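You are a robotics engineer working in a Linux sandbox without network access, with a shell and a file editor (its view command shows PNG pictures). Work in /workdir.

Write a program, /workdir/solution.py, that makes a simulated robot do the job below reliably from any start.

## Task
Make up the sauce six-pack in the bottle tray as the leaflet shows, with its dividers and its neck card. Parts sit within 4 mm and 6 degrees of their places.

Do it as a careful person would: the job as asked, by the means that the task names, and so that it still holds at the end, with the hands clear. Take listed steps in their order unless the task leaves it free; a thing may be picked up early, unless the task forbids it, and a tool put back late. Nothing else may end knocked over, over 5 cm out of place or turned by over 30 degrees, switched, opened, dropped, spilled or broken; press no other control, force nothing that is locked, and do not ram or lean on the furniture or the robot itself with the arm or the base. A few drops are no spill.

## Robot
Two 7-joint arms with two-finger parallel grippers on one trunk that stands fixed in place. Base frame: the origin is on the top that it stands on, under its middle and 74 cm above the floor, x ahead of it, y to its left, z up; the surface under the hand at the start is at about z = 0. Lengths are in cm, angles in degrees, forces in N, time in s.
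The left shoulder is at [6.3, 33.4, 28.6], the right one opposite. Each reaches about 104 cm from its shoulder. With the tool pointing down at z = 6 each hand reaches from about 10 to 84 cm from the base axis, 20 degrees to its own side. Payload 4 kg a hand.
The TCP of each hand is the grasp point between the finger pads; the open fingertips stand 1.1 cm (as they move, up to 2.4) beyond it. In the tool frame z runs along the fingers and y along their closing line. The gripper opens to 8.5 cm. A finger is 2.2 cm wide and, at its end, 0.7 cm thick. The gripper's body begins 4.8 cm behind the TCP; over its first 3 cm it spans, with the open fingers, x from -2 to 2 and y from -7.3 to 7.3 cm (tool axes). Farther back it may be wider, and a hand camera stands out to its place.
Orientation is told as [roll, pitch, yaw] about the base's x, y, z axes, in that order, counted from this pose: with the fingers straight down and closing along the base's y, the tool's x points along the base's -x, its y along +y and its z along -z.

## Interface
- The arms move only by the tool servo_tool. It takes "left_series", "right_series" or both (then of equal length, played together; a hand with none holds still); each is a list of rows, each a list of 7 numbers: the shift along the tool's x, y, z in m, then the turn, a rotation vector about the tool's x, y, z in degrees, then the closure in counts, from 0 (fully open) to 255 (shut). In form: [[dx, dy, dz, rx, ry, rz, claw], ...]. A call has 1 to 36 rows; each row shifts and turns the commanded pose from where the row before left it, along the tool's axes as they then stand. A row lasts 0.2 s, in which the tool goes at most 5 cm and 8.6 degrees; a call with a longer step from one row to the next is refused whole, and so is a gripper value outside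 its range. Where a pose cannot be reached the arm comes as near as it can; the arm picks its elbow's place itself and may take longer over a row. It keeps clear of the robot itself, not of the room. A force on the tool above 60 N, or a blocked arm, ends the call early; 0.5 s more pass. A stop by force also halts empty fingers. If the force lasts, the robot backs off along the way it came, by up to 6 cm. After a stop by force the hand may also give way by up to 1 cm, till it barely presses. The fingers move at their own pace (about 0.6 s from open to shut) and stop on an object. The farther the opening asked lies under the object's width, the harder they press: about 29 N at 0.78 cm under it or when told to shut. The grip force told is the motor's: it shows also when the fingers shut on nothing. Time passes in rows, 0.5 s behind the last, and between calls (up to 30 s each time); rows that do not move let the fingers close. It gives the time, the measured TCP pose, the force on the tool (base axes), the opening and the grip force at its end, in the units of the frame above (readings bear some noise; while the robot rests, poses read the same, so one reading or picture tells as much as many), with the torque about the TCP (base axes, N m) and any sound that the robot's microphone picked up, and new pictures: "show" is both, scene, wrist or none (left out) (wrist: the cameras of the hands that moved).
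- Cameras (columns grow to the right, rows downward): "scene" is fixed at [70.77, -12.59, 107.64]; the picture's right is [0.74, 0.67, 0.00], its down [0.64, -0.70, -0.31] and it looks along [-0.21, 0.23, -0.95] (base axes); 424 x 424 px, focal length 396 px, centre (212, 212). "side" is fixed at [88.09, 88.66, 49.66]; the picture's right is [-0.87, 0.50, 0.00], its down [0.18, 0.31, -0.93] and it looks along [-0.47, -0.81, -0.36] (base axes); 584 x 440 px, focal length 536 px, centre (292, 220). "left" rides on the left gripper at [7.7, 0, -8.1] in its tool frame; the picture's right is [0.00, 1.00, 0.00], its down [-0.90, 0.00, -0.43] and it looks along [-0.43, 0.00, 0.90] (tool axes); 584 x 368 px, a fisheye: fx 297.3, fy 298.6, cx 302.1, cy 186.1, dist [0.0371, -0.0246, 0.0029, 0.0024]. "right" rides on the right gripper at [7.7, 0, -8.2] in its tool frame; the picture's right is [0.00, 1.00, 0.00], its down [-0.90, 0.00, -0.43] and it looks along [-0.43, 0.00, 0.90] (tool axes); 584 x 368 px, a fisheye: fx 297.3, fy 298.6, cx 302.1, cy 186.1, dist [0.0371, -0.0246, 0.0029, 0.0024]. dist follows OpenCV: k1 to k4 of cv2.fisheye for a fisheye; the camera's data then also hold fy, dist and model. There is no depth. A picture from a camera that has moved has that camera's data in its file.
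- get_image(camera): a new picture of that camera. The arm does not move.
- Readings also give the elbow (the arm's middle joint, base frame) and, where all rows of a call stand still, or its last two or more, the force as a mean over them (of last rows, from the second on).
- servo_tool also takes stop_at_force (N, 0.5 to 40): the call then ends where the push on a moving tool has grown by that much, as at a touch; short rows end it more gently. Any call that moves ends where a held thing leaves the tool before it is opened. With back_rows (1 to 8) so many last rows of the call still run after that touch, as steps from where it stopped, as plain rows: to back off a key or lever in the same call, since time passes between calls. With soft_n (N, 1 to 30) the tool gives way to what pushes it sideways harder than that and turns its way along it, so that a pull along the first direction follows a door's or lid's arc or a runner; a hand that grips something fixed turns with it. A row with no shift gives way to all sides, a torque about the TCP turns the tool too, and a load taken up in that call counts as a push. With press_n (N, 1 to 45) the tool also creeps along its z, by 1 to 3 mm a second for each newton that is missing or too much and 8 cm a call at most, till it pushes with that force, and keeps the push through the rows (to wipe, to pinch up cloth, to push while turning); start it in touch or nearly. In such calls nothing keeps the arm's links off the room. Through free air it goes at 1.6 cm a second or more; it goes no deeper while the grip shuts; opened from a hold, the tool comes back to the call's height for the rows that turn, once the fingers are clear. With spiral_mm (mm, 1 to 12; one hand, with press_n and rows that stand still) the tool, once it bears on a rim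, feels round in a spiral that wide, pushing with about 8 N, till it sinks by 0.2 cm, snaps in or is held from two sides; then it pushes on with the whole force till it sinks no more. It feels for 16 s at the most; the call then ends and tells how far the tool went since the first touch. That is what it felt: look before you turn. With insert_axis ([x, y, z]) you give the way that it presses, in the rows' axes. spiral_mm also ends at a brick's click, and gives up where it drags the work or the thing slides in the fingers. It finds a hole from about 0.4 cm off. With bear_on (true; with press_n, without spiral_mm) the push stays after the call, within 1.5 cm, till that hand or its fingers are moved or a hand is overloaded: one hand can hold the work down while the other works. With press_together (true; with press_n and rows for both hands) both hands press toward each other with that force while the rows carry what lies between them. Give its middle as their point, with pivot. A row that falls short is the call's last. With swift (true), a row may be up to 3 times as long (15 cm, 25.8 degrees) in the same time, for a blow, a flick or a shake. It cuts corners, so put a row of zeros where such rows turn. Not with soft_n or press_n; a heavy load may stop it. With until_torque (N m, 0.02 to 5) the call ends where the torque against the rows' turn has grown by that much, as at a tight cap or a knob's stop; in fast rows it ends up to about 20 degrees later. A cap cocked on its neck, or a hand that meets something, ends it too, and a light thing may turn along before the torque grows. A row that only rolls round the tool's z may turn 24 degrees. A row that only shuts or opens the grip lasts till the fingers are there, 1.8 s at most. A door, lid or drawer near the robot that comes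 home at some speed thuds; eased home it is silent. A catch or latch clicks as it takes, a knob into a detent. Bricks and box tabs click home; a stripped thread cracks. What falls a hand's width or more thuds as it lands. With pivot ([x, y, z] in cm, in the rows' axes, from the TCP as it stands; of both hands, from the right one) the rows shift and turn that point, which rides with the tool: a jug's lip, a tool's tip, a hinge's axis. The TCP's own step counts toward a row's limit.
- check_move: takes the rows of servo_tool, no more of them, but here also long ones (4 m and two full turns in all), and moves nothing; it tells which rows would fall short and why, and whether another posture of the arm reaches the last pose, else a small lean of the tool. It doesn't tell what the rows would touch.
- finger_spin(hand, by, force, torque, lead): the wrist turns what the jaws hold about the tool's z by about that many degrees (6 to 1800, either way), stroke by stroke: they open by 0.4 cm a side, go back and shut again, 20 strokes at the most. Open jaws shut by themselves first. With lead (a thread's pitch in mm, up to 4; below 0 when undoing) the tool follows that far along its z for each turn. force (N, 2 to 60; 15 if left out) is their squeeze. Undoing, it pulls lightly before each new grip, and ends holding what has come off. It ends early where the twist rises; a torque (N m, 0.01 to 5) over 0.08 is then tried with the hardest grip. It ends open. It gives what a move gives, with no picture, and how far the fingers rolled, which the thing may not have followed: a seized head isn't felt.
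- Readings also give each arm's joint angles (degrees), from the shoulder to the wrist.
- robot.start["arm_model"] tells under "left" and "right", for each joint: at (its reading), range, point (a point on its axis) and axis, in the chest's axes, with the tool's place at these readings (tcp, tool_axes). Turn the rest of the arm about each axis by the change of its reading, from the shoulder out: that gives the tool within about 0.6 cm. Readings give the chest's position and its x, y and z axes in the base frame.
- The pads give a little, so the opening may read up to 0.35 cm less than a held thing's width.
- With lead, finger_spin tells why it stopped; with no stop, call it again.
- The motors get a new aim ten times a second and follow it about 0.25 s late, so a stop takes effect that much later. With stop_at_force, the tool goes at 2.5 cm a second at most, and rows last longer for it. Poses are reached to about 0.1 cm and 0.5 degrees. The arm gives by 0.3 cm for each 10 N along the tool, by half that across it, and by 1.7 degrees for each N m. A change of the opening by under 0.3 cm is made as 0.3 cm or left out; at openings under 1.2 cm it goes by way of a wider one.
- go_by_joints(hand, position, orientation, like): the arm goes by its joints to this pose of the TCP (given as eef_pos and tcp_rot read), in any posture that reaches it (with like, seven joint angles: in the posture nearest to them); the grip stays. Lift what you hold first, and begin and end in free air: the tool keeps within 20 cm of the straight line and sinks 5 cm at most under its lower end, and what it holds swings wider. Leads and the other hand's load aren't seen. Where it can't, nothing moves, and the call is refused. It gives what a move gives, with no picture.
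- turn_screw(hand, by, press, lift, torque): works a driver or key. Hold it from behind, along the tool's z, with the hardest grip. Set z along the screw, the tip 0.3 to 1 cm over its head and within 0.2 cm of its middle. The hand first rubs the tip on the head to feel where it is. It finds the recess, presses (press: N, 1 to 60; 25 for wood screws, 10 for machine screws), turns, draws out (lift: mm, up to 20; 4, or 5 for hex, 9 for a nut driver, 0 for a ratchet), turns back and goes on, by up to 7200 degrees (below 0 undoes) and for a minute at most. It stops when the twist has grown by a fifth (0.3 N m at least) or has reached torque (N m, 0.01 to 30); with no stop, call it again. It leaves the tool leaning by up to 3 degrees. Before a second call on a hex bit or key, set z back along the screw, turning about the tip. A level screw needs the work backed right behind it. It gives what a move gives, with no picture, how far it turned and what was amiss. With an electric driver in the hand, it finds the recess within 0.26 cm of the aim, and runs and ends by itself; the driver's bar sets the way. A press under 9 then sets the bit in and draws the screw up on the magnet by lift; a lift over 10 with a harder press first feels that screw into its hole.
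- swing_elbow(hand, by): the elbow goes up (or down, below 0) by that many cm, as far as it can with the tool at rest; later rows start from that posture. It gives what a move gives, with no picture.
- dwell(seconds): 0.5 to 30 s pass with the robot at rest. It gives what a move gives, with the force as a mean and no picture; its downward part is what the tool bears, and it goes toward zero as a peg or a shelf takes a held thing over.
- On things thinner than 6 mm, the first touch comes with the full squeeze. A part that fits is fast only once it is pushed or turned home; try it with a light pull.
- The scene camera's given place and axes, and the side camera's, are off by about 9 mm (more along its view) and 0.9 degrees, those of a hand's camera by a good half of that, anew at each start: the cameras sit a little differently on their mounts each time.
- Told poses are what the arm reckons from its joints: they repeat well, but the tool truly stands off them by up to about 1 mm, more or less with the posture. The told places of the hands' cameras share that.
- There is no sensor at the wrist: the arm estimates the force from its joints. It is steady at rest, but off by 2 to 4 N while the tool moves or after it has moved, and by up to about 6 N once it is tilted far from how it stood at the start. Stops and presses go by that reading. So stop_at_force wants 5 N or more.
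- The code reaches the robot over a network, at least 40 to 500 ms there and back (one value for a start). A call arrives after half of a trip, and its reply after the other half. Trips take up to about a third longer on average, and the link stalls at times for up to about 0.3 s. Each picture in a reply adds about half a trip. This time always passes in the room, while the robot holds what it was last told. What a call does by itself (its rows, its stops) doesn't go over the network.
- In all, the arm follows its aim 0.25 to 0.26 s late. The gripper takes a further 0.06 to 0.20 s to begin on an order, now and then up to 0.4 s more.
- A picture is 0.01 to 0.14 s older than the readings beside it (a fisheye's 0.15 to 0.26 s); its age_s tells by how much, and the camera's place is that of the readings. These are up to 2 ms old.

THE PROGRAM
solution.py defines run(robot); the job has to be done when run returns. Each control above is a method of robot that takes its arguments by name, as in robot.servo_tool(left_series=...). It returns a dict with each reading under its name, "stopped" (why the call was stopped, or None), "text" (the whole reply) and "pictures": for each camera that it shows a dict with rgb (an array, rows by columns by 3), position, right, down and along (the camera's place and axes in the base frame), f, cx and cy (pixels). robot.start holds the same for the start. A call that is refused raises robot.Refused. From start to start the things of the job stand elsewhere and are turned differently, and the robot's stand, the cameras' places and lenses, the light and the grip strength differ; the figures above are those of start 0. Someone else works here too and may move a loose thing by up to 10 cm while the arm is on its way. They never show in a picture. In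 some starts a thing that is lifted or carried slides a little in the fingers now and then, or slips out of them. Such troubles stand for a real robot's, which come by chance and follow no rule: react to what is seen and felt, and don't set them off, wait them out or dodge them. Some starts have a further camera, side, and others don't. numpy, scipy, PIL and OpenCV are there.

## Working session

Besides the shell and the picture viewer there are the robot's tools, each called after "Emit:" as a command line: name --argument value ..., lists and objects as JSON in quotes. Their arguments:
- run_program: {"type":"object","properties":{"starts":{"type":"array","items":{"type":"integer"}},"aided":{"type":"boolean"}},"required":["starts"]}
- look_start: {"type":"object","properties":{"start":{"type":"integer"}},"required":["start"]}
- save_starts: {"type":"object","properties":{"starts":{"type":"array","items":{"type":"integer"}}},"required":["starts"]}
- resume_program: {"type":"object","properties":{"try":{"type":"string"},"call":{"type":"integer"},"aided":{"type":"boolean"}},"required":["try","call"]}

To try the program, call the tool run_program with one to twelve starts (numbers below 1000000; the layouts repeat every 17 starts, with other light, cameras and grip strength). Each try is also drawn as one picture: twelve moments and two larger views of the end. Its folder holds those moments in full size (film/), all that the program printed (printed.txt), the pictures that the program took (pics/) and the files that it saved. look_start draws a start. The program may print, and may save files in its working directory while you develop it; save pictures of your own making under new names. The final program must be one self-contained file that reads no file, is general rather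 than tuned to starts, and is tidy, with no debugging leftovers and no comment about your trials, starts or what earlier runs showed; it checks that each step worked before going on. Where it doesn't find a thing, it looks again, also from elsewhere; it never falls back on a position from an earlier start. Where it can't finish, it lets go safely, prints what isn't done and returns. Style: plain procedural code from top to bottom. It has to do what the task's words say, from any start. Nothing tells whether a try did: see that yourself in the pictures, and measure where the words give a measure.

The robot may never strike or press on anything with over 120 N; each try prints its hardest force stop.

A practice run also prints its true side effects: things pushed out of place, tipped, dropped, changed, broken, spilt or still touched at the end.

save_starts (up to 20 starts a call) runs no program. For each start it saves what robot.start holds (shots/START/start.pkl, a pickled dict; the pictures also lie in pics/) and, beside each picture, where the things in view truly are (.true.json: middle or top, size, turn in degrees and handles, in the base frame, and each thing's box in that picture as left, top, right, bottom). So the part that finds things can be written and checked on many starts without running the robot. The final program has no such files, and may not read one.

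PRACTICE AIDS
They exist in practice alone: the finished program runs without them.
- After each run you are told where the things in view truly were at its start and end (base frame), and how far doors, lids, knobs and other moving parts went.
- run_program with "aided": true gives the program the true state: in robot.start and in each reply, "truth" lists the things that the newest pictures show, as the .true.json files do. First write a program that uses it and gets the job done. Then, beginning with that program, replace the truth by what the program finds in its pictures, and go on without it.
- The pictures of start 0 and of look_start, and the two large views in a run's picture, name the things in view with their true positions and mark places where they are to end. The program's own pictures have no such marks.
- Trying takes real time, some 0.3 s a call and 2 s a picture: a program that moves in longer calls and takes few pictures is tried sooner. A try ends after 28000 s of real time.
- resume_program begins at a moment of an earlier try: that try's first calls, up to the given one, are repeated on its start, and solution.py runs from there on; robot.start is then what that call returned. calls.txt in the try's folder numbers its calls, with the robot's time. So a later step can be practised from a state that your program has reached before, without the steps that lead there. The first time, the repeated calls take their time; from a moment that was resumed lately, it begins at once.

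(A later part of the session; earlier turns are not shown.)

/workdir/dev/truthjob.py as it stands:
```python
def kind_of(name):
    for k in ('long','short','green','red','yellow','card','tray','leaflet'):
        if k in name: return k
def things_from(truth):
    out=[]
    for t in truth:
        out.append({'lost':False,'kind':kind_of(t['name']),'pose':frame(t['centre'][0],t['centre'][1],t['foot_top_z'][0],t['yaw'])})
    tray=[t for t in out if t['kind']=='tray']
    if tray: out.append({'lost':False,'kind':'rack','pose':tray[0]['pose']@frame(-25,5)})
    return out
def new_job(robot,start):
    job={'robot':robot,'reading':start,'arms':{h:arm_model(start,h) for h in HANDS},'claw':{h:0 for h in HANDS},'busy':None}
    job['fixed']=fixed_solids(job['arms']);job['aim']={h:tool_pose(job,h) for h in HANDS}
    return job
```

```bash
cd /workdir && cat src/45_find.py src/50_job.py
```

```text
# ---------------------------------------------------------------- finding things

SURVEYS = [{"left": [(52, 48), (15, 52)], "right": [(50, 12), (20, 12), (50, -25), (18, -25)]},
           {"right": [(35, -50), (65, -5), (-3, -17)], "left": [(35, 30), (65, 28), (-3, 17), (30, 68)]}]
UNSURVEYED = [solid(frame(), (-200, 200), (-200, 200), (0, 28))]
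IN_RACK = doubt(1, 0.2, 0, 3, 0, 0.7)
IN_TRAY = doubt(0.15, 0.15, 0, 0, 0, 0.5)


def doubt_of(kind, T):
    """How a thing at a pose may be off: only along the table where it rests on that, else in any way."""
    level = inv(T) @ frame(*carry(T, middle_of(kind)))
    if kind in DIVIDER_HALF and lean_of(T) < 0.1:
        return doubt(1, 0.5, 0, 3, 0, 2)
    if min(lean_of(T), abs(lean_of(T) - 90)) < 0.1:
        return doubt(2, 2, 0, 0, 0, 10, about=level)
    return doubt(0.7, 0.7, 0.7, 6, 6, 6, about=level)


def scenes(job, views, *left_out):
    """The views, set against all things whose places are known."""
    things = [thing for thing in job["things"] if not thing["lost"] and not any(thing is t for t in left_out)]
    return [in_scene(view, things, job["edge"]) for view in views]


def fitted(views, kind, pose, spread=None, reaches=(18, 12, 7, 4, 2)):
    """A thing fitted to the pictures from a rough pose, with the count and share of its outline that agrees."""
    thing = {"kind": kind, "pose": pose, "lost": False}
    fit(views, [thing], [doubt_of(kind, pose) if spread is None else spread], reaches)
    return thing, *agreement(views, thing)


def straightened(T):
    """A divider that leans a little is taken as upright, through the middle of its top."""
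    top = carry(T, (0, 0, DIVIDER_HEIGHT - 1.1))
    return frame(*top[:2], T[2, 3], yaw_of(T)) if lean_of(T) < 7 and abs(T[2, 0]) < 0.03 else T


def fixed_views(job):
    return [look(job, camera) for camera in job["mounts"] if camera not in HANDS]


def survey_views(job, targets):
    """Views from high above the table, ending with both arms at rest."""
    views = []
    for hand in targets:
        for x, y in targets[hand]:
            views += look_round(job, hand, (x, y, 0), (52,), 1, UNSURVEYED, leans=(10, 0, -10, 20))
        go(job, hand, rest_posture(job, hand), UNSURVEYED)
    return views + fixed_views(job)


def vacant(job, space):
    """The columns of a space that are over the table and hold no known thing."""
    spots = space["cells"][:, :, 0] + (0, 0, 0.3)
    corners = [np.concatenate(SHAPES[thing["kind"]]) for thing in job["things"]]
    taken = [solid(thing["pose"], *zip(c.min(0), c.max(0))) for thing, c in zip(job["things"], corners)]
    return (inside_edge(job["edge"], spots) > 0) & (distance_to(taken + job["fixed"], spots, table=False) > 0.5)


def find_standing(job, views, space, kind, count, least):
    """Add the things of a kind that stand on the table. Returns whether there are enough of them."""
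    yaws = [0] if kind in COLOURS else range(0, 180, 6)
    found = search(space, kind, [frame(yaw=yaw) for yaw in yaws], count, vacant(job, space))
    fits = [fitted(views, kind, pose) for score, pose in found if score > least]
    things = [thing for thing, agreeing, _ in fits if agreeing > 10]
    job["things"] += things
    return len(things) == count


def find_leaflet(job, views, space):
    """The leaflet's stand looks much the same from behind, so several guesses are tried on its edges."""
    guesses, allowed = [], vacant(job, space)
    for first in range(0, 360, 30):
        guesses += search(space, "leaflet", [frame(yaw=first + yaw) for yaw in range(0, 30, 6)], 2, allowed)
    facing = [(score, pose) for score, pose in guesses if carry(inv(pose), job["tray"]["pose"][:3, 3])[1] < 0]
    fits = [fitted(views, "leaflet", pose, doubt(4, 4, 0, 0, 0, 10), (24, 12, 5, 2))
            for _, pose in sorted(facing, key=lambda guess: -guess[0])[:6]]
    fits = [entry for entry in fits if entry[1] > 40 and entry[2] > 0.5]
    if fits:
        job["things"].append(max(fits, key=lambda entry: entry[1])[0])
    return bool(fits)


def grooves(job):
    return [job["rack"]["pose"] @ frame(0, y, RACK_FLOOR) for y in RACK_GROOVES]


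def find_dividers(job, views):
    """Tell which groove of the rack holds the long divider."""
    fits = [{kind: fitted(views, kind, groove, IN_RACK, (4, 2)) for kind in DIVIDER_HALF} for groove in grooves(job)]
    longest = max(fits, key=lambda groove: np.prod(groove["long"][1:]) - np.prod(groove["short"][1:]))
    found = [groove["long" if groove is longest else "short"] for groove in fits]
    job["things"] += [{**thing, "pose": upright(thing["pose"], RACK_FLOOR)} for thing, _, _ in found]
    return all(share > 0.3 for _, _, share in found)


def find_things(job, views):
    """List what stands on the table. Returns the kinds of things that are missing."""
    job["things"] = []
    job["edge"] = table_edge_in(views)
    if not find_standing(job, views, tally(scenes(job, views), ROOM[0], (*ROOM[1][:2], 9)), "tray", 1, 0.35):
        return ["tray"]
    job["tray"] = job["things"][-1]
    job["tray_views"] = list(views)
    fit_cameras(job, (14, 8, 4, 2))
    space = tally(scenes(job, views, job["tray"]), *ROOM)
    missing = [] if find_leaflet(job, views, space) else ["leaflet"]
    missing += [] if find_standing(job, views, space, "card", 1, 0.4) else ["card"]
    against_the_rest = scenes(job, views)
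    missing += [colour for colour in COLOURS if not find_standing(job, against_the_rest, space, colour, 2, 0.22)]
    if not find_standing(job, views, space, "rack", 1, 0.13):
        return missing + ["rack"]
    job["rack"] = job["things"][-1]
    return missing + ([] if find_dividers(job, views) else ["short"])


def fit_cameras(job, reaches):
    """Find out how the cameras sit on their mounts, from all views of the tray."""
    tray = job["tray"]
    fit(job["tray_views"], [tray], [doubt_of("tray", tray["pose"])], reaches, list(job["mounts"].values()))


def survey(job):
    """Look over the table until everything is found, then at the tray from close by with each hand."""
    views = [view_of(job, camera, picture) for camera, picture in job["robot"].start["pictures"].items()]
    for hand in HANDS:
        if job["aim"][hand][2, 3] < 33:
            slide_to(job, hand, raised(job["aim"][hand], 33 - job["aim"][hand][2, 3]))
    for targets in SURVEYS:
        views += survey_views(job, targets)
        missing = find_things(job, views)
        if not missing:
            break
    if missing:
        raise Trouble("not found: " + ", ".join(NAMES[kind] for kind in missing))
    for hand in sorted(HANDS, key=lambda hand: -norm(job["arms"][hand]["point"][0] - centre_of(job["rack"]))):
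        make_way(job, hand)
        job["tray_views"] += look_round(job, hand, centre_of(job["tray"]), (26, 32, 40), 4, solids_except(job))
    fit_cameras(job, (8, 4, 2, 2))
    if agreement(job["tray_views"], job["tray"])[1] < 0.5:
        raise Trouble("the tray does not look as it should")


# ---------------------------------------------------------------- finding things again

def is_gone(job, thing, views):
    """Whether pictures show the background where a thing should be."""
    support, against = evidence(scenes(job, views, thing), thing)
    return against > 2 + 0.4 * support


def movables(job):
    return loose_parts(job) + [thing for thing in job["things"] if thing["kind"] == "leaflet"]


def notice_moved(job, views):
    """Mark the loose things as lost that are gone from their places. Returns whether there are any."""
    for thing in movables(job):
        thing["lost"] = thing["lost"] or is_gone(job, thing, views)
    return any(thing["lost"] for thing in job["things"])


def refit(job, thing, views, reaches):
    """Bring a thing's pose up to date. Returns whether its outline is there."""
    found, agreeing, share = fitted(scenes(job, views, thing), thing["kind"], thing["pose"], reaches=reaches)
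    if agreeing < 12 or share < 0.45:
        return False
    thing["pose"] = straightened(found["pose"]) if thing["kind"] in DIVIDER_HALF else found["pose"]
    return True


def guesses_for(job, thing, space):
    """Poses in which a lost thing may be, each with its doubt, if not the usual one, and its credit."""
    kind = thing["kind"]
    seats = [place for other, place in places(job) if other == kind or {kind, other} <= set(COLOURS)]
    guesses = [(place, IN_TRAY, 1.0) for place in seats]
    families = [[frame(yaw=yaw) for yaw in range(0, 1 if kind in COLOURS else 360, 6)]]
    if kind in COLOURS or kind in DIVIDER_HALF:
        families.append([lying(kind, yaw) for yaw in range(0, 360, 6)])
    if kind in DIVIDER_HALF:
        guesses += [(groove, IN_RACK, 1.0) for groove in grooves(job)]
    poses = [(pose, 0.97) for rests in families for _, pose in search(space, kind, rests, 2)]
    if kind != "leaflet":
        poses += [(pose, 0.88) for seed in range(3) for _, pose in search_freely(space, kind, seed)]
    guesses += [(pose, None, credit) for pose, credit in poses]
    if kind in DIVIDER_HALF:
        upside_down = frame(z=DIVIDER_HEIGHT, roll=180)
        guesses += [(pose @ upside_down, None, credit) for pose, credit in poses if lean_of(pose) > 1]
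    return guesses


def locate(job, thing, views, low, high):
    """Search a box for a lost thing, by what the known things leave unexplained. Returns whether it is found."""
    kind, views = thing["kind"], scenes(job, views)
    best = 0
    for pose, spread, credit in guesses_for(job, thing, tally(views, low, high)):
        if evidence(views, {"kind": kind, "pose": pose})[0] < 3:
            continue
        found, agreeing, share = fitted(views, kind, pose, spread, (12, 7, 4, 2))
        support, against = evidence(views, found)
        worth = credit * (support - 3 * against) * (1 + share)
        if worth > max(best, 8) and agreeing > 15 and share > 0.4:
            best = worth
            thing.update(found, pose=straightened(found["pose"]) if kind in DIVIDER_HALF else found["pose"])
    return best > 0


def views_near(job, target):
    """Views of a spot from all sides, by the working hand or else by the other."""
    views = []
    for hand in (job["busy"], other_hand(job["busy"])):
        if len(views) < 3:
            make_way(job, hand)
            views += look_round(job, hand, target, (38, 46), 4, solids_except(job), leans=(-12, 0, 15))
    return views + fixed_views(job)


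def find_again(job, thing):
    """Look for a lost thing near its last place, then all over the table, and see what it has pushed."""
    near = centre_of(thing) * (1, 1, 0)
    views = views_near(job, near + (0, 0, 3))
    for other in movables(job):
        if not other["lost"] and not is_gone(job, other, views):
            refit(job, other, views, (8, 4, 2))
    notice_moved(job, views)
    reach = 40 if thing["kind"] == "leaflet" else 28
    if not locate(job, thing, views, near - (reach, reach, 0), near + (reach, reach, reach)):
        go(job, job["busy"], rest_posture(job, job["busy"]), solids_except(job))
        views += survey_views(job, SURVEYS[0])
        notice_moved(job, views)
        if not locate(job, thing, views, *ROOM):
            raise Trouble(f"the {NAMES[thing['kind']]} is not to be found")


# ---------------------------------------------------------------- taking and placing

# Where to try next when a part meets a rim: shifts along and across the pads.
FEELS = [(0, 0), (0.25, 0), (-0.25, 0), (0, 0.2), (0, -0.2), (0.5, 0), (-0.5, 0)]
SEATED = 1.3
IN_LINE = 0.15


def holds(job, plan):
    return abs(opening_of(job, plan["hand"]) - plan["grip"]["width"] + 0.05) < 0.2 + 0.08 * plan["grip"]["width"]


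def check_hold(job, plan):
    if not holds(job, plan):
        raise Trouble(f"the {NAMES[plan['part']['kind']]} is not in the hand")


def tool_at(pose, way):
    return pose @ way["turn"] @ way["grip"]["tool"]


def approach(job, plan):
    """Go above a part and look at it. Returns whether all is where the plan has it."""
    part, hand = plan["part"], plan["hand"]
    before = part["pose"]
    make_way(job, hand)
    set_grip(job, hand, plan["grip"]["around"])
    go(job, hand, plan["take"]["q"], solids_except(job))
    views = [look(job, hand)]
    if notice_moved(job, views + fixed_views(job)):
        return False
    if part["kind"] in DIVIDER_HALF or not stands(part):
        views += look_aside(job, hand)
        go(job, hand, plan["take"]["q"], solids_except(job))
    part["lost"] = not refit(job, part, views, (14, 7, 3, 2))
    corners = outline_points(part["kind"])
    return not part["lost"] and norm(carry(part["pose"], corners) - carry(before, corners)).max() < 0.7


def take(job, plan, lift=LIFT):
    """Close the hand on a part, get it from the other hand if that holds it, and lift it."""
    part, hand = plan["part"], plan["hand"]
    plan["from"] = part["pose"]
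    goal = tool_at(part["pose"], plan["take"])
    if slide_to(job, hand, backed(goal, LIFT)) or slide_to(job, hand, goal, stop_at_force=12):
        part["lost"] = True
        slide_to(job, hand, backed(goal, LIFT))
        raise Trouble(f"the hand met something on its way to the {NAMES[part['kind']]}")
    set_grip(job, hand, 0)
    job["held"][hand] = plan
    check_hold(job, plan)
    giver = other_hand(hand)
    if giver in job["held"]:
        set_grip(job, giver, job["held"].pop(giver)["grip"]["around"])
        slide_to(job, giver, job["aim"][giver] @ frame(z=-5))
        make_way(job, hand)
    stopped = slide_to(job, hand, backed(goal, lift), 2.0)
    check_hold(job, plan)
    if stopped:
        raise Trouble(f"the {NAMES[part['kind']]} does not come free")


def aim_at_tray(job, plan):
    """The tool pose that puts the held part in its place, after a last look from above it."""
    part, hand = plan["part"], plan["hand"]
    views = [look(job, hand)]
    tray, _, share = fitted(views, "tray", job["tray"]["pose"], doubt(0.1, 0.1, 0, 0, 0, 0.2), (4, 2))
    place = tray["pose"] @ inv(job["tray"]["pose"]) @ plan["place"] if share > 0.5 else plan["place"]
    grip = plan["grip"]["tool"]
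    if part["kind"] == "card":
        tool, slid = tool_pose(job, hand), doubt(0.3, 0.1, 0.4, 0.5, 4, 0.5, about=grip)
        card, _, share = fitted(scenes(job, views, part), "card", tool @ inv(grip), slid, (14, 7, 3, 2))
        grip = inv(card["pose"]) @ tool if share > 0.5 else grip
    return place @ plan["put"]["turn"] @ grip


def lower(job, plan, goal, feels):
    """Bring the held part down to a tool pose. Where it meets a rim, lift it a little and try beside that.

    Returns whether it got down.
    """
    hand = plan["hand"]
    height = LIFT
    for along, across in feels:
        side = goal[:3, 1]
        beside = frame(*(along * np.cross(side, (0, 0, 1)) + across * side)) @ goal
        slide_to(job, hand, backed(beside, height), 1.0)
        slide_to(job, hand, beside, stop_at_force=10)
        check_hold(job, plan)
        height = tool_pose(job, hand)[2, 3] - goal[2, 3]
        if height < SEATED:
            return True
        height += 0.8
        slide_to(job, hand, backed(beside, height))
    return False


def let_go(job, plan, pose):
    hand = plan["hand"]
    set_grip(job, hand, plan["grip"]["release"])
    del job["held"][hand]
    plan["part"]["pose"] = pose
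    slide_to(job, hand, backed(job["aim"][hand], LIFT))


def sits_right(job, part, hand):
    """Whether the hand's camera shows a part that was just put into the tray."""
    views = look_aside(job, hand) if part["kind"] in DIVIDER_HALF else []
    support, against = evidence(scenes(job, views or [look(job, hand)], part), part)
    return support > 1 and against < 0.5 + 0.3 * support


def transfer(job, plan):
    """Take a part and bring it where the plan wants it: to the tray, to a free spot or to the other hand."""
    part, hand, onward = plan["part"], plan["hand"], plan["onward"]
    take(job, plan)
    go(job, hand, plan["put"]["q"], solids_except(job, part), **burden(plan))
    check_hold(job, plan)
    if onward:
        part["pose"] = plan["place"]
        set_grip(job, onward["hand"], onward["grip"]["around"])
        go(job, onward["hand"], onward["take"]["q"], solids_except(job))
        check_hold(job, plan)
        transfer(job, onward)
        return
    final = any(sits_at({**part, "pose": plan["place"]}, *step) for step in places(job))
    goal = aim_at_tray(job, plan) if final else tool_at(plan["place"], plan["put"])
    if not lower(job, plan, goal, FEELS if final else FEELS[:1]):
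        slide_to(job, hand, backed(goal, LIFT))
        raise Trouble(f"the {NAMES[part['kind']]} does not go down into its place")
    let_go(job, plan, plan["place"])
    part["lost"] = final and not sits_right(job, part, hand)


def views_of_pack(job, count):
    return look_round(job, job["busy"], centre_of(job["tray"]) + (0, 0, 7), (24, 30, 36), count, solids_except(job))


def stray_bottle(job):
    """The bottle that stands farthest out of line with the others, its place and how far it is off."""
    seated = [(thing, place) for kind, place in places(job) for thing in job["things"]
              if kind in COLOURS and sits_at(thing, kind, place)]
    seen = [{**thing, "pose": place} for thing, place in seated]
    fit(scenes(job, views_of_pack(job, 3)), seen, [doubt(0.2, 0.2, 0, 0, 0, 0)] * len(seen), (6, 3, 2, 2))
    offsets = np.array([thing["pose"][:3, 3] - place[:3, 3] for thing, (_, place) in zip(seen, seated)])
    offsets -= offsets.mean(0)
    worst = np.argmax(norm(offsets))
    return *seated[worst], offsets[worst]


def even_out(job):
    """Shift the most stray bottle, as the neck card only sinks fully on bottles in line. Returns whether they were."""
    bottle, place, offset = stray_bottle(job)
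    ways = sum(ways_to_take(job, bottle).values(), []) if norm(offset) > IN_LINE else []
    if not ways:
        return True
    way = min(ways, key=lambda way: way["cost"] + (way["hand"] != job["busy"])
              + 25 * abs(tool_at(bottle["pose"], way)[:3, 1] @ offset))
    plan = {"part": bottle, "hand": way["hand"], "grip": way["grip"], "take": way, "place": place}
    if approach(job, plan):
        take(job, plan, 0.4)
        goal = frame(*-offset) @ tool_at(bottle["pose"], way)
        slide_to(job, plan["hand"], backed(goal, 0.4))
        slide_to(job, plan["hand"], goal)
        let_go(job, plan, place)
    return False


def put_back(job, plan):
    """Set a held part down where it came from, or on a free spot if it came from the other hand."""
    part, hand = plan["part"], plan["hand"]
    way, pose = plan["take"], plan["from"]
    if pose[2, 3] > BOTTLE_HEIGHT - 1:
        ways = [(way, spot) for spot in free_spots(job, part)[:4]
                for way in options(job, hand, part, spot, [plan["grip"]], "release")]
        way, pose = min(ways, key=lambda entry: entry[0]["cost"], default=(way, pose))
    make_way(job, hand)
    go(job, hand, way["q"], solids_except(job, part), burden(plan)["load"])
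    lower(job, plan, tool_at(pose, way), FEELS)
    let_go(job, plan, pose)


def rise_clear(job, hand):
    """Raise an empty hand until it is above everything near it."""
    room = surroundings(job, hand, opening_of(job, hand), solids_except(job))
    q, goal = joints(job, hand)[None], job["aim"][hand]
    for _ in range(15):
        higher, reached = track(room["arm"], q, raised(goal, 2)[None])
        if clearance(room, q)[0] > 2 or not reached[0] or joint_room(room["arm"], higher).min() < 0.03:
            break
        q, goal = higher, raised(goal, 2)
    slide_to(job, hand, goal)


def free_hands(job):
    """After trouble: open the hands that have lost their part, and put back what is still held."""
    job["reading"] = job["robot"].dwell(seconds=0.5)
    for hand, plan in sorted(job["held"].items(), key=lambda entry: holds(job, entry[1])):
        if holds(job, plan):
            put_back(job, plan)
        else:
            plan["part"]["pose"] = tool_pose(job, hand) @ inv(plan["grip"]["tool"])
            del job["held"][hand]
            set_grip(job, hand, plan["grip"]["around"])
            slide_to(job, hand, backed(job["aim"][hand], 4))
        plan["part"]["lost"] = True


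def pack_is_whole(job):
    """Look the finished pack over. Parts that are not in their places are marked as lost."""
    views = views_of_pack(job, 2)
    for thing in job["things"]:
        if thing["kind"] in (*COLOURS, "card") and is_gone(job, thing, views):
            thing["lost"] = True
    return not open_steps(job)


def work_on(job):
    """Do the next thing that needs doing. Returns whether the pack is finished."""
    lost = [thing for thing in job["things"] if thing["lost"]]
    if job["held"]:
        free_hands(job)
    elif lost:
        for hand in HANDS:
            rise_clear(job, hand)
        find_again(job, lost[0])
    elif job["evenings"] and [kind for kind, _ in open_steps(job)] == ["card"]:
        job["evenings"] -= 1
        if even_out(job):
            job["evenings"] = 0
    elif open_steps(job):
        plan = plan_step(job, *open_steps(job)[0])
        if approach(job, plan):
            transfer(job, plan)
    else:
        return pack_is_whole(job)
    return False


def make_up(job):
    """Work until the pack is finished, or until the same step has gone wrong too often."""
    troubles = []
    for _ in range(150):
        try:
            if work_on(job):
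                return
        except Trouble as trouble:
            print(f"Trouble: {trouble}.")
            troubles.append((len(open_steps(job)), str(trouble)))
            if troubles.count(troubles[-1]) > (8 if job["held"] else 2):
                break


def withdraw(job):
    """Leave both hands empty and out of the way."""
    for hand in HANDS:
        if hand in job["held"]:
            slide_to(job, hand, raised(job["aim"][hand], -job["aim"][hand][2, 3]), stop_at_force=8)
            let_go(job, job["held"][hand], job["held"][hand]["from"])
        rise_clear(job, hand)
    try:
        for hand in HANDS:
            make_way(job, hand)
    except Trouble as trouble:
        print(f"Trouble: {trouble}.")


def run(robot):
    start = robot.start
    job = {"robot": robot, "reading": start, "arms": {hand: arm_model(start, hand) for hand in HANDS},
           "claw": dict.fromkeys(HANDS, 0), "mounts": {}, "things": [], "busy": None, "held": {},
           "evenings": 5}
    job["fixed"] = fixed_solids(job["arms"])
    job["aim"] = {hand: tool_pose(job, hand) for hand in HANDS}
    try:
        survey(job)
    except Trouble as trouble:
        print(f"Nothing is done: {trouble}.")
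        return
    make_up(job)
    withdraw(job)
    left = [NAMES[kind] for kind, _ in open_steps(job)]
    print("Not in place: " + ", ".join(left) + "." if left else "The six-pack is made up.")
```

```bash
cd /workdir && cat dev/lib.py && echo ------- && cat dev/sim.py && echo ------- && cat dev/hook.py && echo ------- && cat tmp/f.py && echo ---- && cat dev/sum.py
```

```text
import sys,pickle,glob,time
sys.path.insert(0,'/workdir/dev')
from mont import mont
from PIL import Image
for f in sorted(glob.glob('/workdir/src/*.py')): exec(compile(open(f).read(),f,'exec'))
exec(open('/workdir/dev/truthjob.py').read())
def show(ims,cols,scale=1.0,name='tmp/m.png'): Image.fromarray(mont(ims,cols,scale)).save(name)
def draw(view,things,reach=4,S=2):
    im=cv2.resize((view['rgb']*255).astype(np.uint8),None,fx=S,fy=S,interpolation=cv2.INTER_CUBIC)
    for t in things:
        m,_,_=sightings(view,t,reach);P=seen_points(view,t)
        for uv,e in zip(project(view,carry(t['pose'],P)),m):
            c=(255,0,255) if np.isnan(e) else (0,255,0) if abs(e)<1 else (255,128,0)
            cv2.circle(im,tuple(np.rint((uv+.5)*S-.5).astype(int).tolist()),1,c,-1)
    return im
_st=pickle.load(open('/workdir/shots/0/start.pkl','rb'));ARMS={h:arm_model(_st,h) for h in HANDS}
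def logview(l,M):
    balls=np.concatenate([arm_balls(ARMS[h],np.radians(l['r'][h+'_joint angles']))[:(-4 if h==l['cam'] else None)] for h in HANDS])
    return make_view(l['pic'],M[l['cam']],balls)
PAL=np.array([(0,0,0),(0,0,255),(140,80,20),(255,255,255),(0,200,0),(255,0,0),(255,255,0)],np.uint8)
np.set_printoptions(precision=2,suppress=True,linewidth=180)
def calibrated(L):
    first=[l['tag'] for l in L].index('grip')
    ls=L[:first]+[l for l in L[first:] if l['tag']=='tray']
    M={c:np.zeros(6) for c in('left','right','scene')}
    V=[logview(l,M) for l in ls]
    tray=[t for l in L for t in things_from(l['truth']) if t['kind']=='tray'][0];T0=tray['pose']
    fit(V,[tray],[ON_TABLE],(14,8,4,2,2),list(M.values()))
    return M,tray,T0
def toolof(l):
    return tool_pose({'reading':l['r']},l['cam'])
def load(run):
    L=pickle.load(open(f'/workdir/runs/{run}/log.pkl','rb'));return L
def V(l,mount=None): return make_view(l['pic'],l['mount'] if mount is None else mount,robot_balls({'arms':ARMS,'reading':l['r']},l['cam']))
def img(l): return np.asarray(l['pic']['rgb'])

def seen_points(view,t):
    P,_=outline(view,t['kind'],t['pose']);local=carry(inv(camera_pose(view))@t['pose'],P)
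    seen=(local[:,2]>1)&(norm(local)<sample(view['depth'],pixels(view,local))+.5)
    if t['kind'] in COLOURS: seen&=P[:,2]>BOTTLE_SHOULDER
    return P[seen]
def old(things): return [{'kind':t['kind'],'pose':t['pose'],'lost':t.get('lost',t.get('state')=='lost')} for t in things]
def job_at(L,n):
    l=L[n];job=new_job(None,{**_st,**l['r']});job['things']=old(l['things']);job['held']={};job['busy']=l['cam'] if l['cam'] in HANDS else 'left'
    job['edge']=table_edge_in([V(x) for x in L[:11]])
    for k in ('tray','rack'): job[k]=[t for t in job['things'] if t['kind']==k][0]
    return job
def err(thing,truth):
    c=centre_of(thing);ts=sorted([t for t in truth if kind_of(t['name'])==thing['kind']],key=lambda t:norm(c-t['centre']))
    return f"{thing['kind']} {c} lean {lean_of(thing['pose']):.0f}"+(f" err {c-ts[0]['centre']} tilt {ts[0]['tilt']}" if ts else '')
-------
exec(open('/workdir/dev/lib.py').read())
import json
def layout(n):
    tr={}
    for f in glob.glob(f'/workdir/shots/{n}/pics/*.true.json'):
        j=json.load(open(f))
        for t in (j['things'] if isinstance(j,dict) else j): tr[t['name'],tuple(np.round(t['centre']))]=t
    st=pickle.load(open(f'/workdir/shots/{n}/start.pkl','rb'))
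    job=new_job(None,dict(st));job['things']=things_from(list(tr.values()));job['held']={};job['busy']='left';job['mounts']={}
    for k in ('tray','rack'): job[k]=[t for t in job['things'] if t['kind']==k][0]
    job['edge']=EDGES[n]
    for h in HANDS: job['reading'][h+'_joint angles']=np.degrees(rest_posture(job,h))
    return job
EDGES={n:np.array([(-5,-45,0),(70,-45,0),(70,85,0),(-5,85,0)],float) for n in range(17)}
def apply(job,plan):
    s=''
    while plan:
        h=plan['hand'];job['busy']=h
        job['reading'][h+'_joint angles']=np.degrees(plan['put']['q']);job['reading'][other_hand(h)+'_joint angles']=np.degrees(rest_posture(job,other_hand(h)))
        plan['part']['pose']=plan['place']
        fin=any(sits_at(plan['part'],*st) for st in places(job))
        s+=f"{h[0]}{plan['cost']:.0f}({plan['grip']['width']},{plan['grip']['around']})"+('' if fin else '>' if plan['onward'] else '_' if lean_of(plan['place'])>45 else '^')
        plan=plan['onward']
    return s

def fall(job,part,rng,spread=9):
    """drop somewhere between its place and the tray"""
    kind=part['kind']
    for _ in range(2000):
        a,b=centre_of(part),centre_of(job['tray'])
        p=a+(b-a)*rng.choice([0,rng.uniform()])+rng.normal(0,spread,3);yaw=rng.uniform(0,360)
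        if kind=='card':
            T=frame(p[0],p[1],0,yaw)@(frame(z=0.15)@frame(0,0,0,roll=0) if rng.uniform()<0 else frame(z=4.0,roll=128.8))
        else: T=frame(p[0],p[1])@lying(kind,yaw)
        pts=carry(T,np.concatenate([outline_points(kind),np.concatenate(SHAPES[kind])]))
        sol=solids_except(job,part)+job['fixed']+[solid(job['tray']['pose'],(-8,8),(-5,5),(0,5))]
        if distance_to(sol,pts,table=False).min()>0.1 and inside_edge(job['edge'],pts).min()>1:
            part['pose']=T;return
-------


# ================================================================ development logging
import pickle, copy, traceback, sys as _sys
LOG=[]; _f=open('log.txt','w'); _print=print; _J={}; _TRUTH={}; _N=[0]
np.set_printoptions(precision=2,suppress=True,linewidth=200)
def log(*a): _print(f"[{_J['job']['reading']['t'] if 'job' in _J else 0:6.1f} c{_N[0]}]",*a,file=_f,flush=True)
def print(*a): _print(*a); log('PRINT',*a)
def _kind(name):
    for k in ('long','short','green','red','yellow','card','tray','leaflet'):
        if k in name: return k
_H={'card':3.2,'long':2.9,'short':2.9,'tray':2.6,'leaflet':0,'rack':0}
def _err(thing):
    c=centre_of(thing)
    ts=sorted(_TRUTH.get(thing['kind'],[]),key=lambda t:norm(np.array(t['centre'])-c))
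    s=f"{thing['kind']}{' LOST' if thing['lost'] else ''} at {c.round(2)} yaw {yaw_of(thing['pose']):.1f} lean {lean_of(thing['pose']):.0f}"
    if ts:
        t=ts[0]; s+=f" err {(c-np.array(t['centre'])).round(2)} dyaw {((yaw_of(thing['pose'])-t['yaw']+90)%180-90) if thing['kind'] not in COLOURS else 0:.1f} tilt {t['tilt']}"
    return s
class _Robot:
    def __init__(s,r): s.r=r; s.start=r.start; s.Refused=r.Refused; s.note(r.start)
    def note(s,x):
        if x.get('truth'):
            for k in set(_kind(t['name']) for t in x['truth']): _TRUTH[k]=[t for t in x['truth'] if _kind(t['name'])==k]
            _J['truth']=x['truth']
    def __getattr__(s,n):
        def call(**k):
            _N[0]+=1
            try: x=getattr(s.r,n)(**k)
            except s.r.Refused as e:
                log('REFUSED',n,e); raise
            s.note(x)
            if x.get('stopped'): log('  stopped',n,x['stopped'][:150])
            for l in x.get('text','').split('\n'):
                if l.lower().startswith('sound') : log('  ',l[:120])
            return x
        return call
def _state(job): return copy.deepcopy({k:v for k,v in job.items() if k not in('robot','tray_views','reading')})
_view_of=view_of
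def view_of(job,camera,picture):
    _J['job']=job
    v=_view_of(job,camera,picture)
    LOG.append(dict(cam=camera,pic=picture,r={k:x for k,x in job['reading'].items() if k not in('pictures','truth')},truth=_J.get('truth'),call=_N[0],
        tag='/'.join(f.name for f in traceback.extract_stack()[:-1] if f.name in _TRACED),mount=v['mount'].copy(),things=copy.deepcopy(job['things'])))
    v['n']=len(LOG)-1
    return v
_TRACED=set()
def _trace(name,before=None,after=None):
    if name not in globals(): return
    f=globals()[name]; _TRACED.add(name)
    def g(*a,**k):
        if before: log(name,before(*a,**k))
        t=time.process_time()
        try: r=f(*a,**k)
        except Trouble as e:
            log(name,'TROUBLE',e); raise
        if after: log(name,'->',after(r,*a,**k),f'({time.process_time()-t:.1f}s)')
        return r
    globals()[name]=g
_STATES={}
def _keep(job):
    _STATES[_N[0]]=(_state(job),[v['n'] for v in job.get('tray_views',[])]); return ''
def _plan(p):
    if not p: return None
    return (f"{p['hand']} cost {p['cost']:.1f} grip {p['grip']['width']},{p['grip']['around']} lean {180-lean_of(p['grip']['tool']):.0f} to {p['place'][:3,3]} lean {lean_of(p['place']):.0f} | "
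        +_err(p['part'])+(' ONWARD '+_plan(p['onward']) if p['onward'] else ''))
_trace('survey',None,lambda r,job:(_err(job['tray']),job['mounts']))
_trace('find_things',None,lambda r,job,views:str(r)+''.join('\n      '+_err(t) for t in job['things']))
_trace('plan_step',lambda job,kind,*a:'======== '+kind+_keep(job),lambda p,*a:_plan(p))
_trace('approach',None,lambda r,job,plan:(bool(r),_err(plan['part'])))
_trace('take',None,lambda r,job,plan,*a:opening_of(job,plan['hand']))
_trace('aim_at_tray',None,lambda r,job,plan:twist(inv(tool_at(plan['place'],plan['put']))@r))
_trace('lower',None,lambda r,job,plan,goal,*a:(r,twist(inv(goal)@tool_pose(job,plan['hand'])),job['reading'][plan['hand']+'_ft_force']))
_trace('sits_right',None,lambda r,job,part,hand:(bool(r),len(LOG)-1,_err(part)))
_trace('free_hands',lambda job,*a:_keep(job))
_trace('put_back',lambda job,*a:'')
_trace('find_again',lambda job,thing:_keep(job)+_err(thing),lambda r,job,thing:_err(thing))
_trace('locate',None,lambda r,job,thing,views,*a:(bool(r),[v['n'] for v in views]))
def _trueoff(job):
    bs=[np.array(t['centre'])*(1,1,0) for k in COLOURS for t in _TRUTH.get(k,[])]
    if len(bs)!=6: return ''
    d=np.array([min([b-p[:3,3]*(1,1,0) for b in bs],key=norm) for k,p in places(job) if k in COLOURS]);return (d-d.mean(0))[:,:2].round(2).tolist()
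_trace('stray_bottle',None,lambda r,job:(r[0]['kind'],r[1][:2,3],r[2][:2],round(float(norm(r[2])),2),'true',_trueoff(job)))
_trace('pack_is_whole',None,lambda r,job:r)
_fitted=fitted
def fitted(views,kind,*a,**k):
    r=_fitted(views,kind,*a,**k)
    if len(views)<7: log('    fitted',[v.get('n') for v in views],_err(r[0]),r[1],round(r[2],2))
    return r
_is_gone=is_gone
def is_gone(job,thing,views):
    r=_is_gone(job,thing,views)
    if r: log('  GONE',[v.get('n') for v in views],_err(thing),evidence(scenes(job,views,thing),thing))
    return r
_sits=sits_right
_evidence=evidence
def sits_right(job,part,hand):
    global evidence
    def evidence(v,t):
        r=_evidence(v,t); log('    evidence',np.round(r,1)); return r
    try: return _sits(job,part,hand)
    finally: evidence=_evidence
_run=run
def run(robot):
    try: _run(_Robot(robot))
    except Exception:
        log(traceback.format_exc()); _print(traceback.format_exc()[-600:])
    finally:
        pickle.dump(LOG,open('log.pkl','wb')); pickle.dump(_STATES,open('states.pkl','wb'))
        if 'job' in _J: _print('t',_J['job']['reading']['t'],'calls',_N[0],'cpu',round(time.process_time()))
-------
exec(open('dev/sim.py').read())
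kinds=sys.argv[1].split(',')
for seed in (eval(sys.argv[2])):
    rng=np.random.default_rng(seed);n=seed%17;job=layout(n)
    if len(job['things'])<13: continue
    k=rng.choice([i for i,(kind,_) in enumerate(STEPS) if kind in kinds])
    for kind,place in places(job)[:k]:
        [p for p in loose_parts(job) if p['kind']==kind][0]['pose']=place
    kind,place=places(job)[k];part=[p for p in loose_parts(job) if p['kind']==kind][0]
    fall(job,part,rng,9 if kind in COLOURS else 5);c=centre_of(part);out=[];t0=time.process_time();ok=False
    try:
        for _ in range(12):
            ok=not any(p is part for p in loose_parts(job))
            if ok: break
            out.append(apply(job,plan_step(job,*open_steps(job)[0])))
    except Trouble as e: out.append(str(e))
    print('OK ' if ok else 'BAD',seed,kind,c[:2].round(0),' '.join(out),f'{time.process_time()-t0:.0f}s',flush=True)
----
import sys,glob,re
for d in sorted(glob.glob(f'/workdir/runs/{sys.argv[1]}_*'),key=lambda d:int(re.findall(r'\d+',d)[-1])):
    print('##',d.split('/')[-1])
    try: t=open(d+'/log.txt').read().split('\n')
    except: continue
    for l in t:
        if re.search(r'stopped|PRINT|find_again ->|REFUSED|Traceback|Error|approach -> \(False|sits_right -> \(False|GONE|INJECT|put_back|ONWARD|plan_step -> .* grip (4.6|2.6,3.4)|find_things -> \[.+\]$',l): print('  ',l.replace('; the commanded pose is now the measured one','')[:int(sys.argv[2]) if len(sys.argv)>2 else 150])
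```

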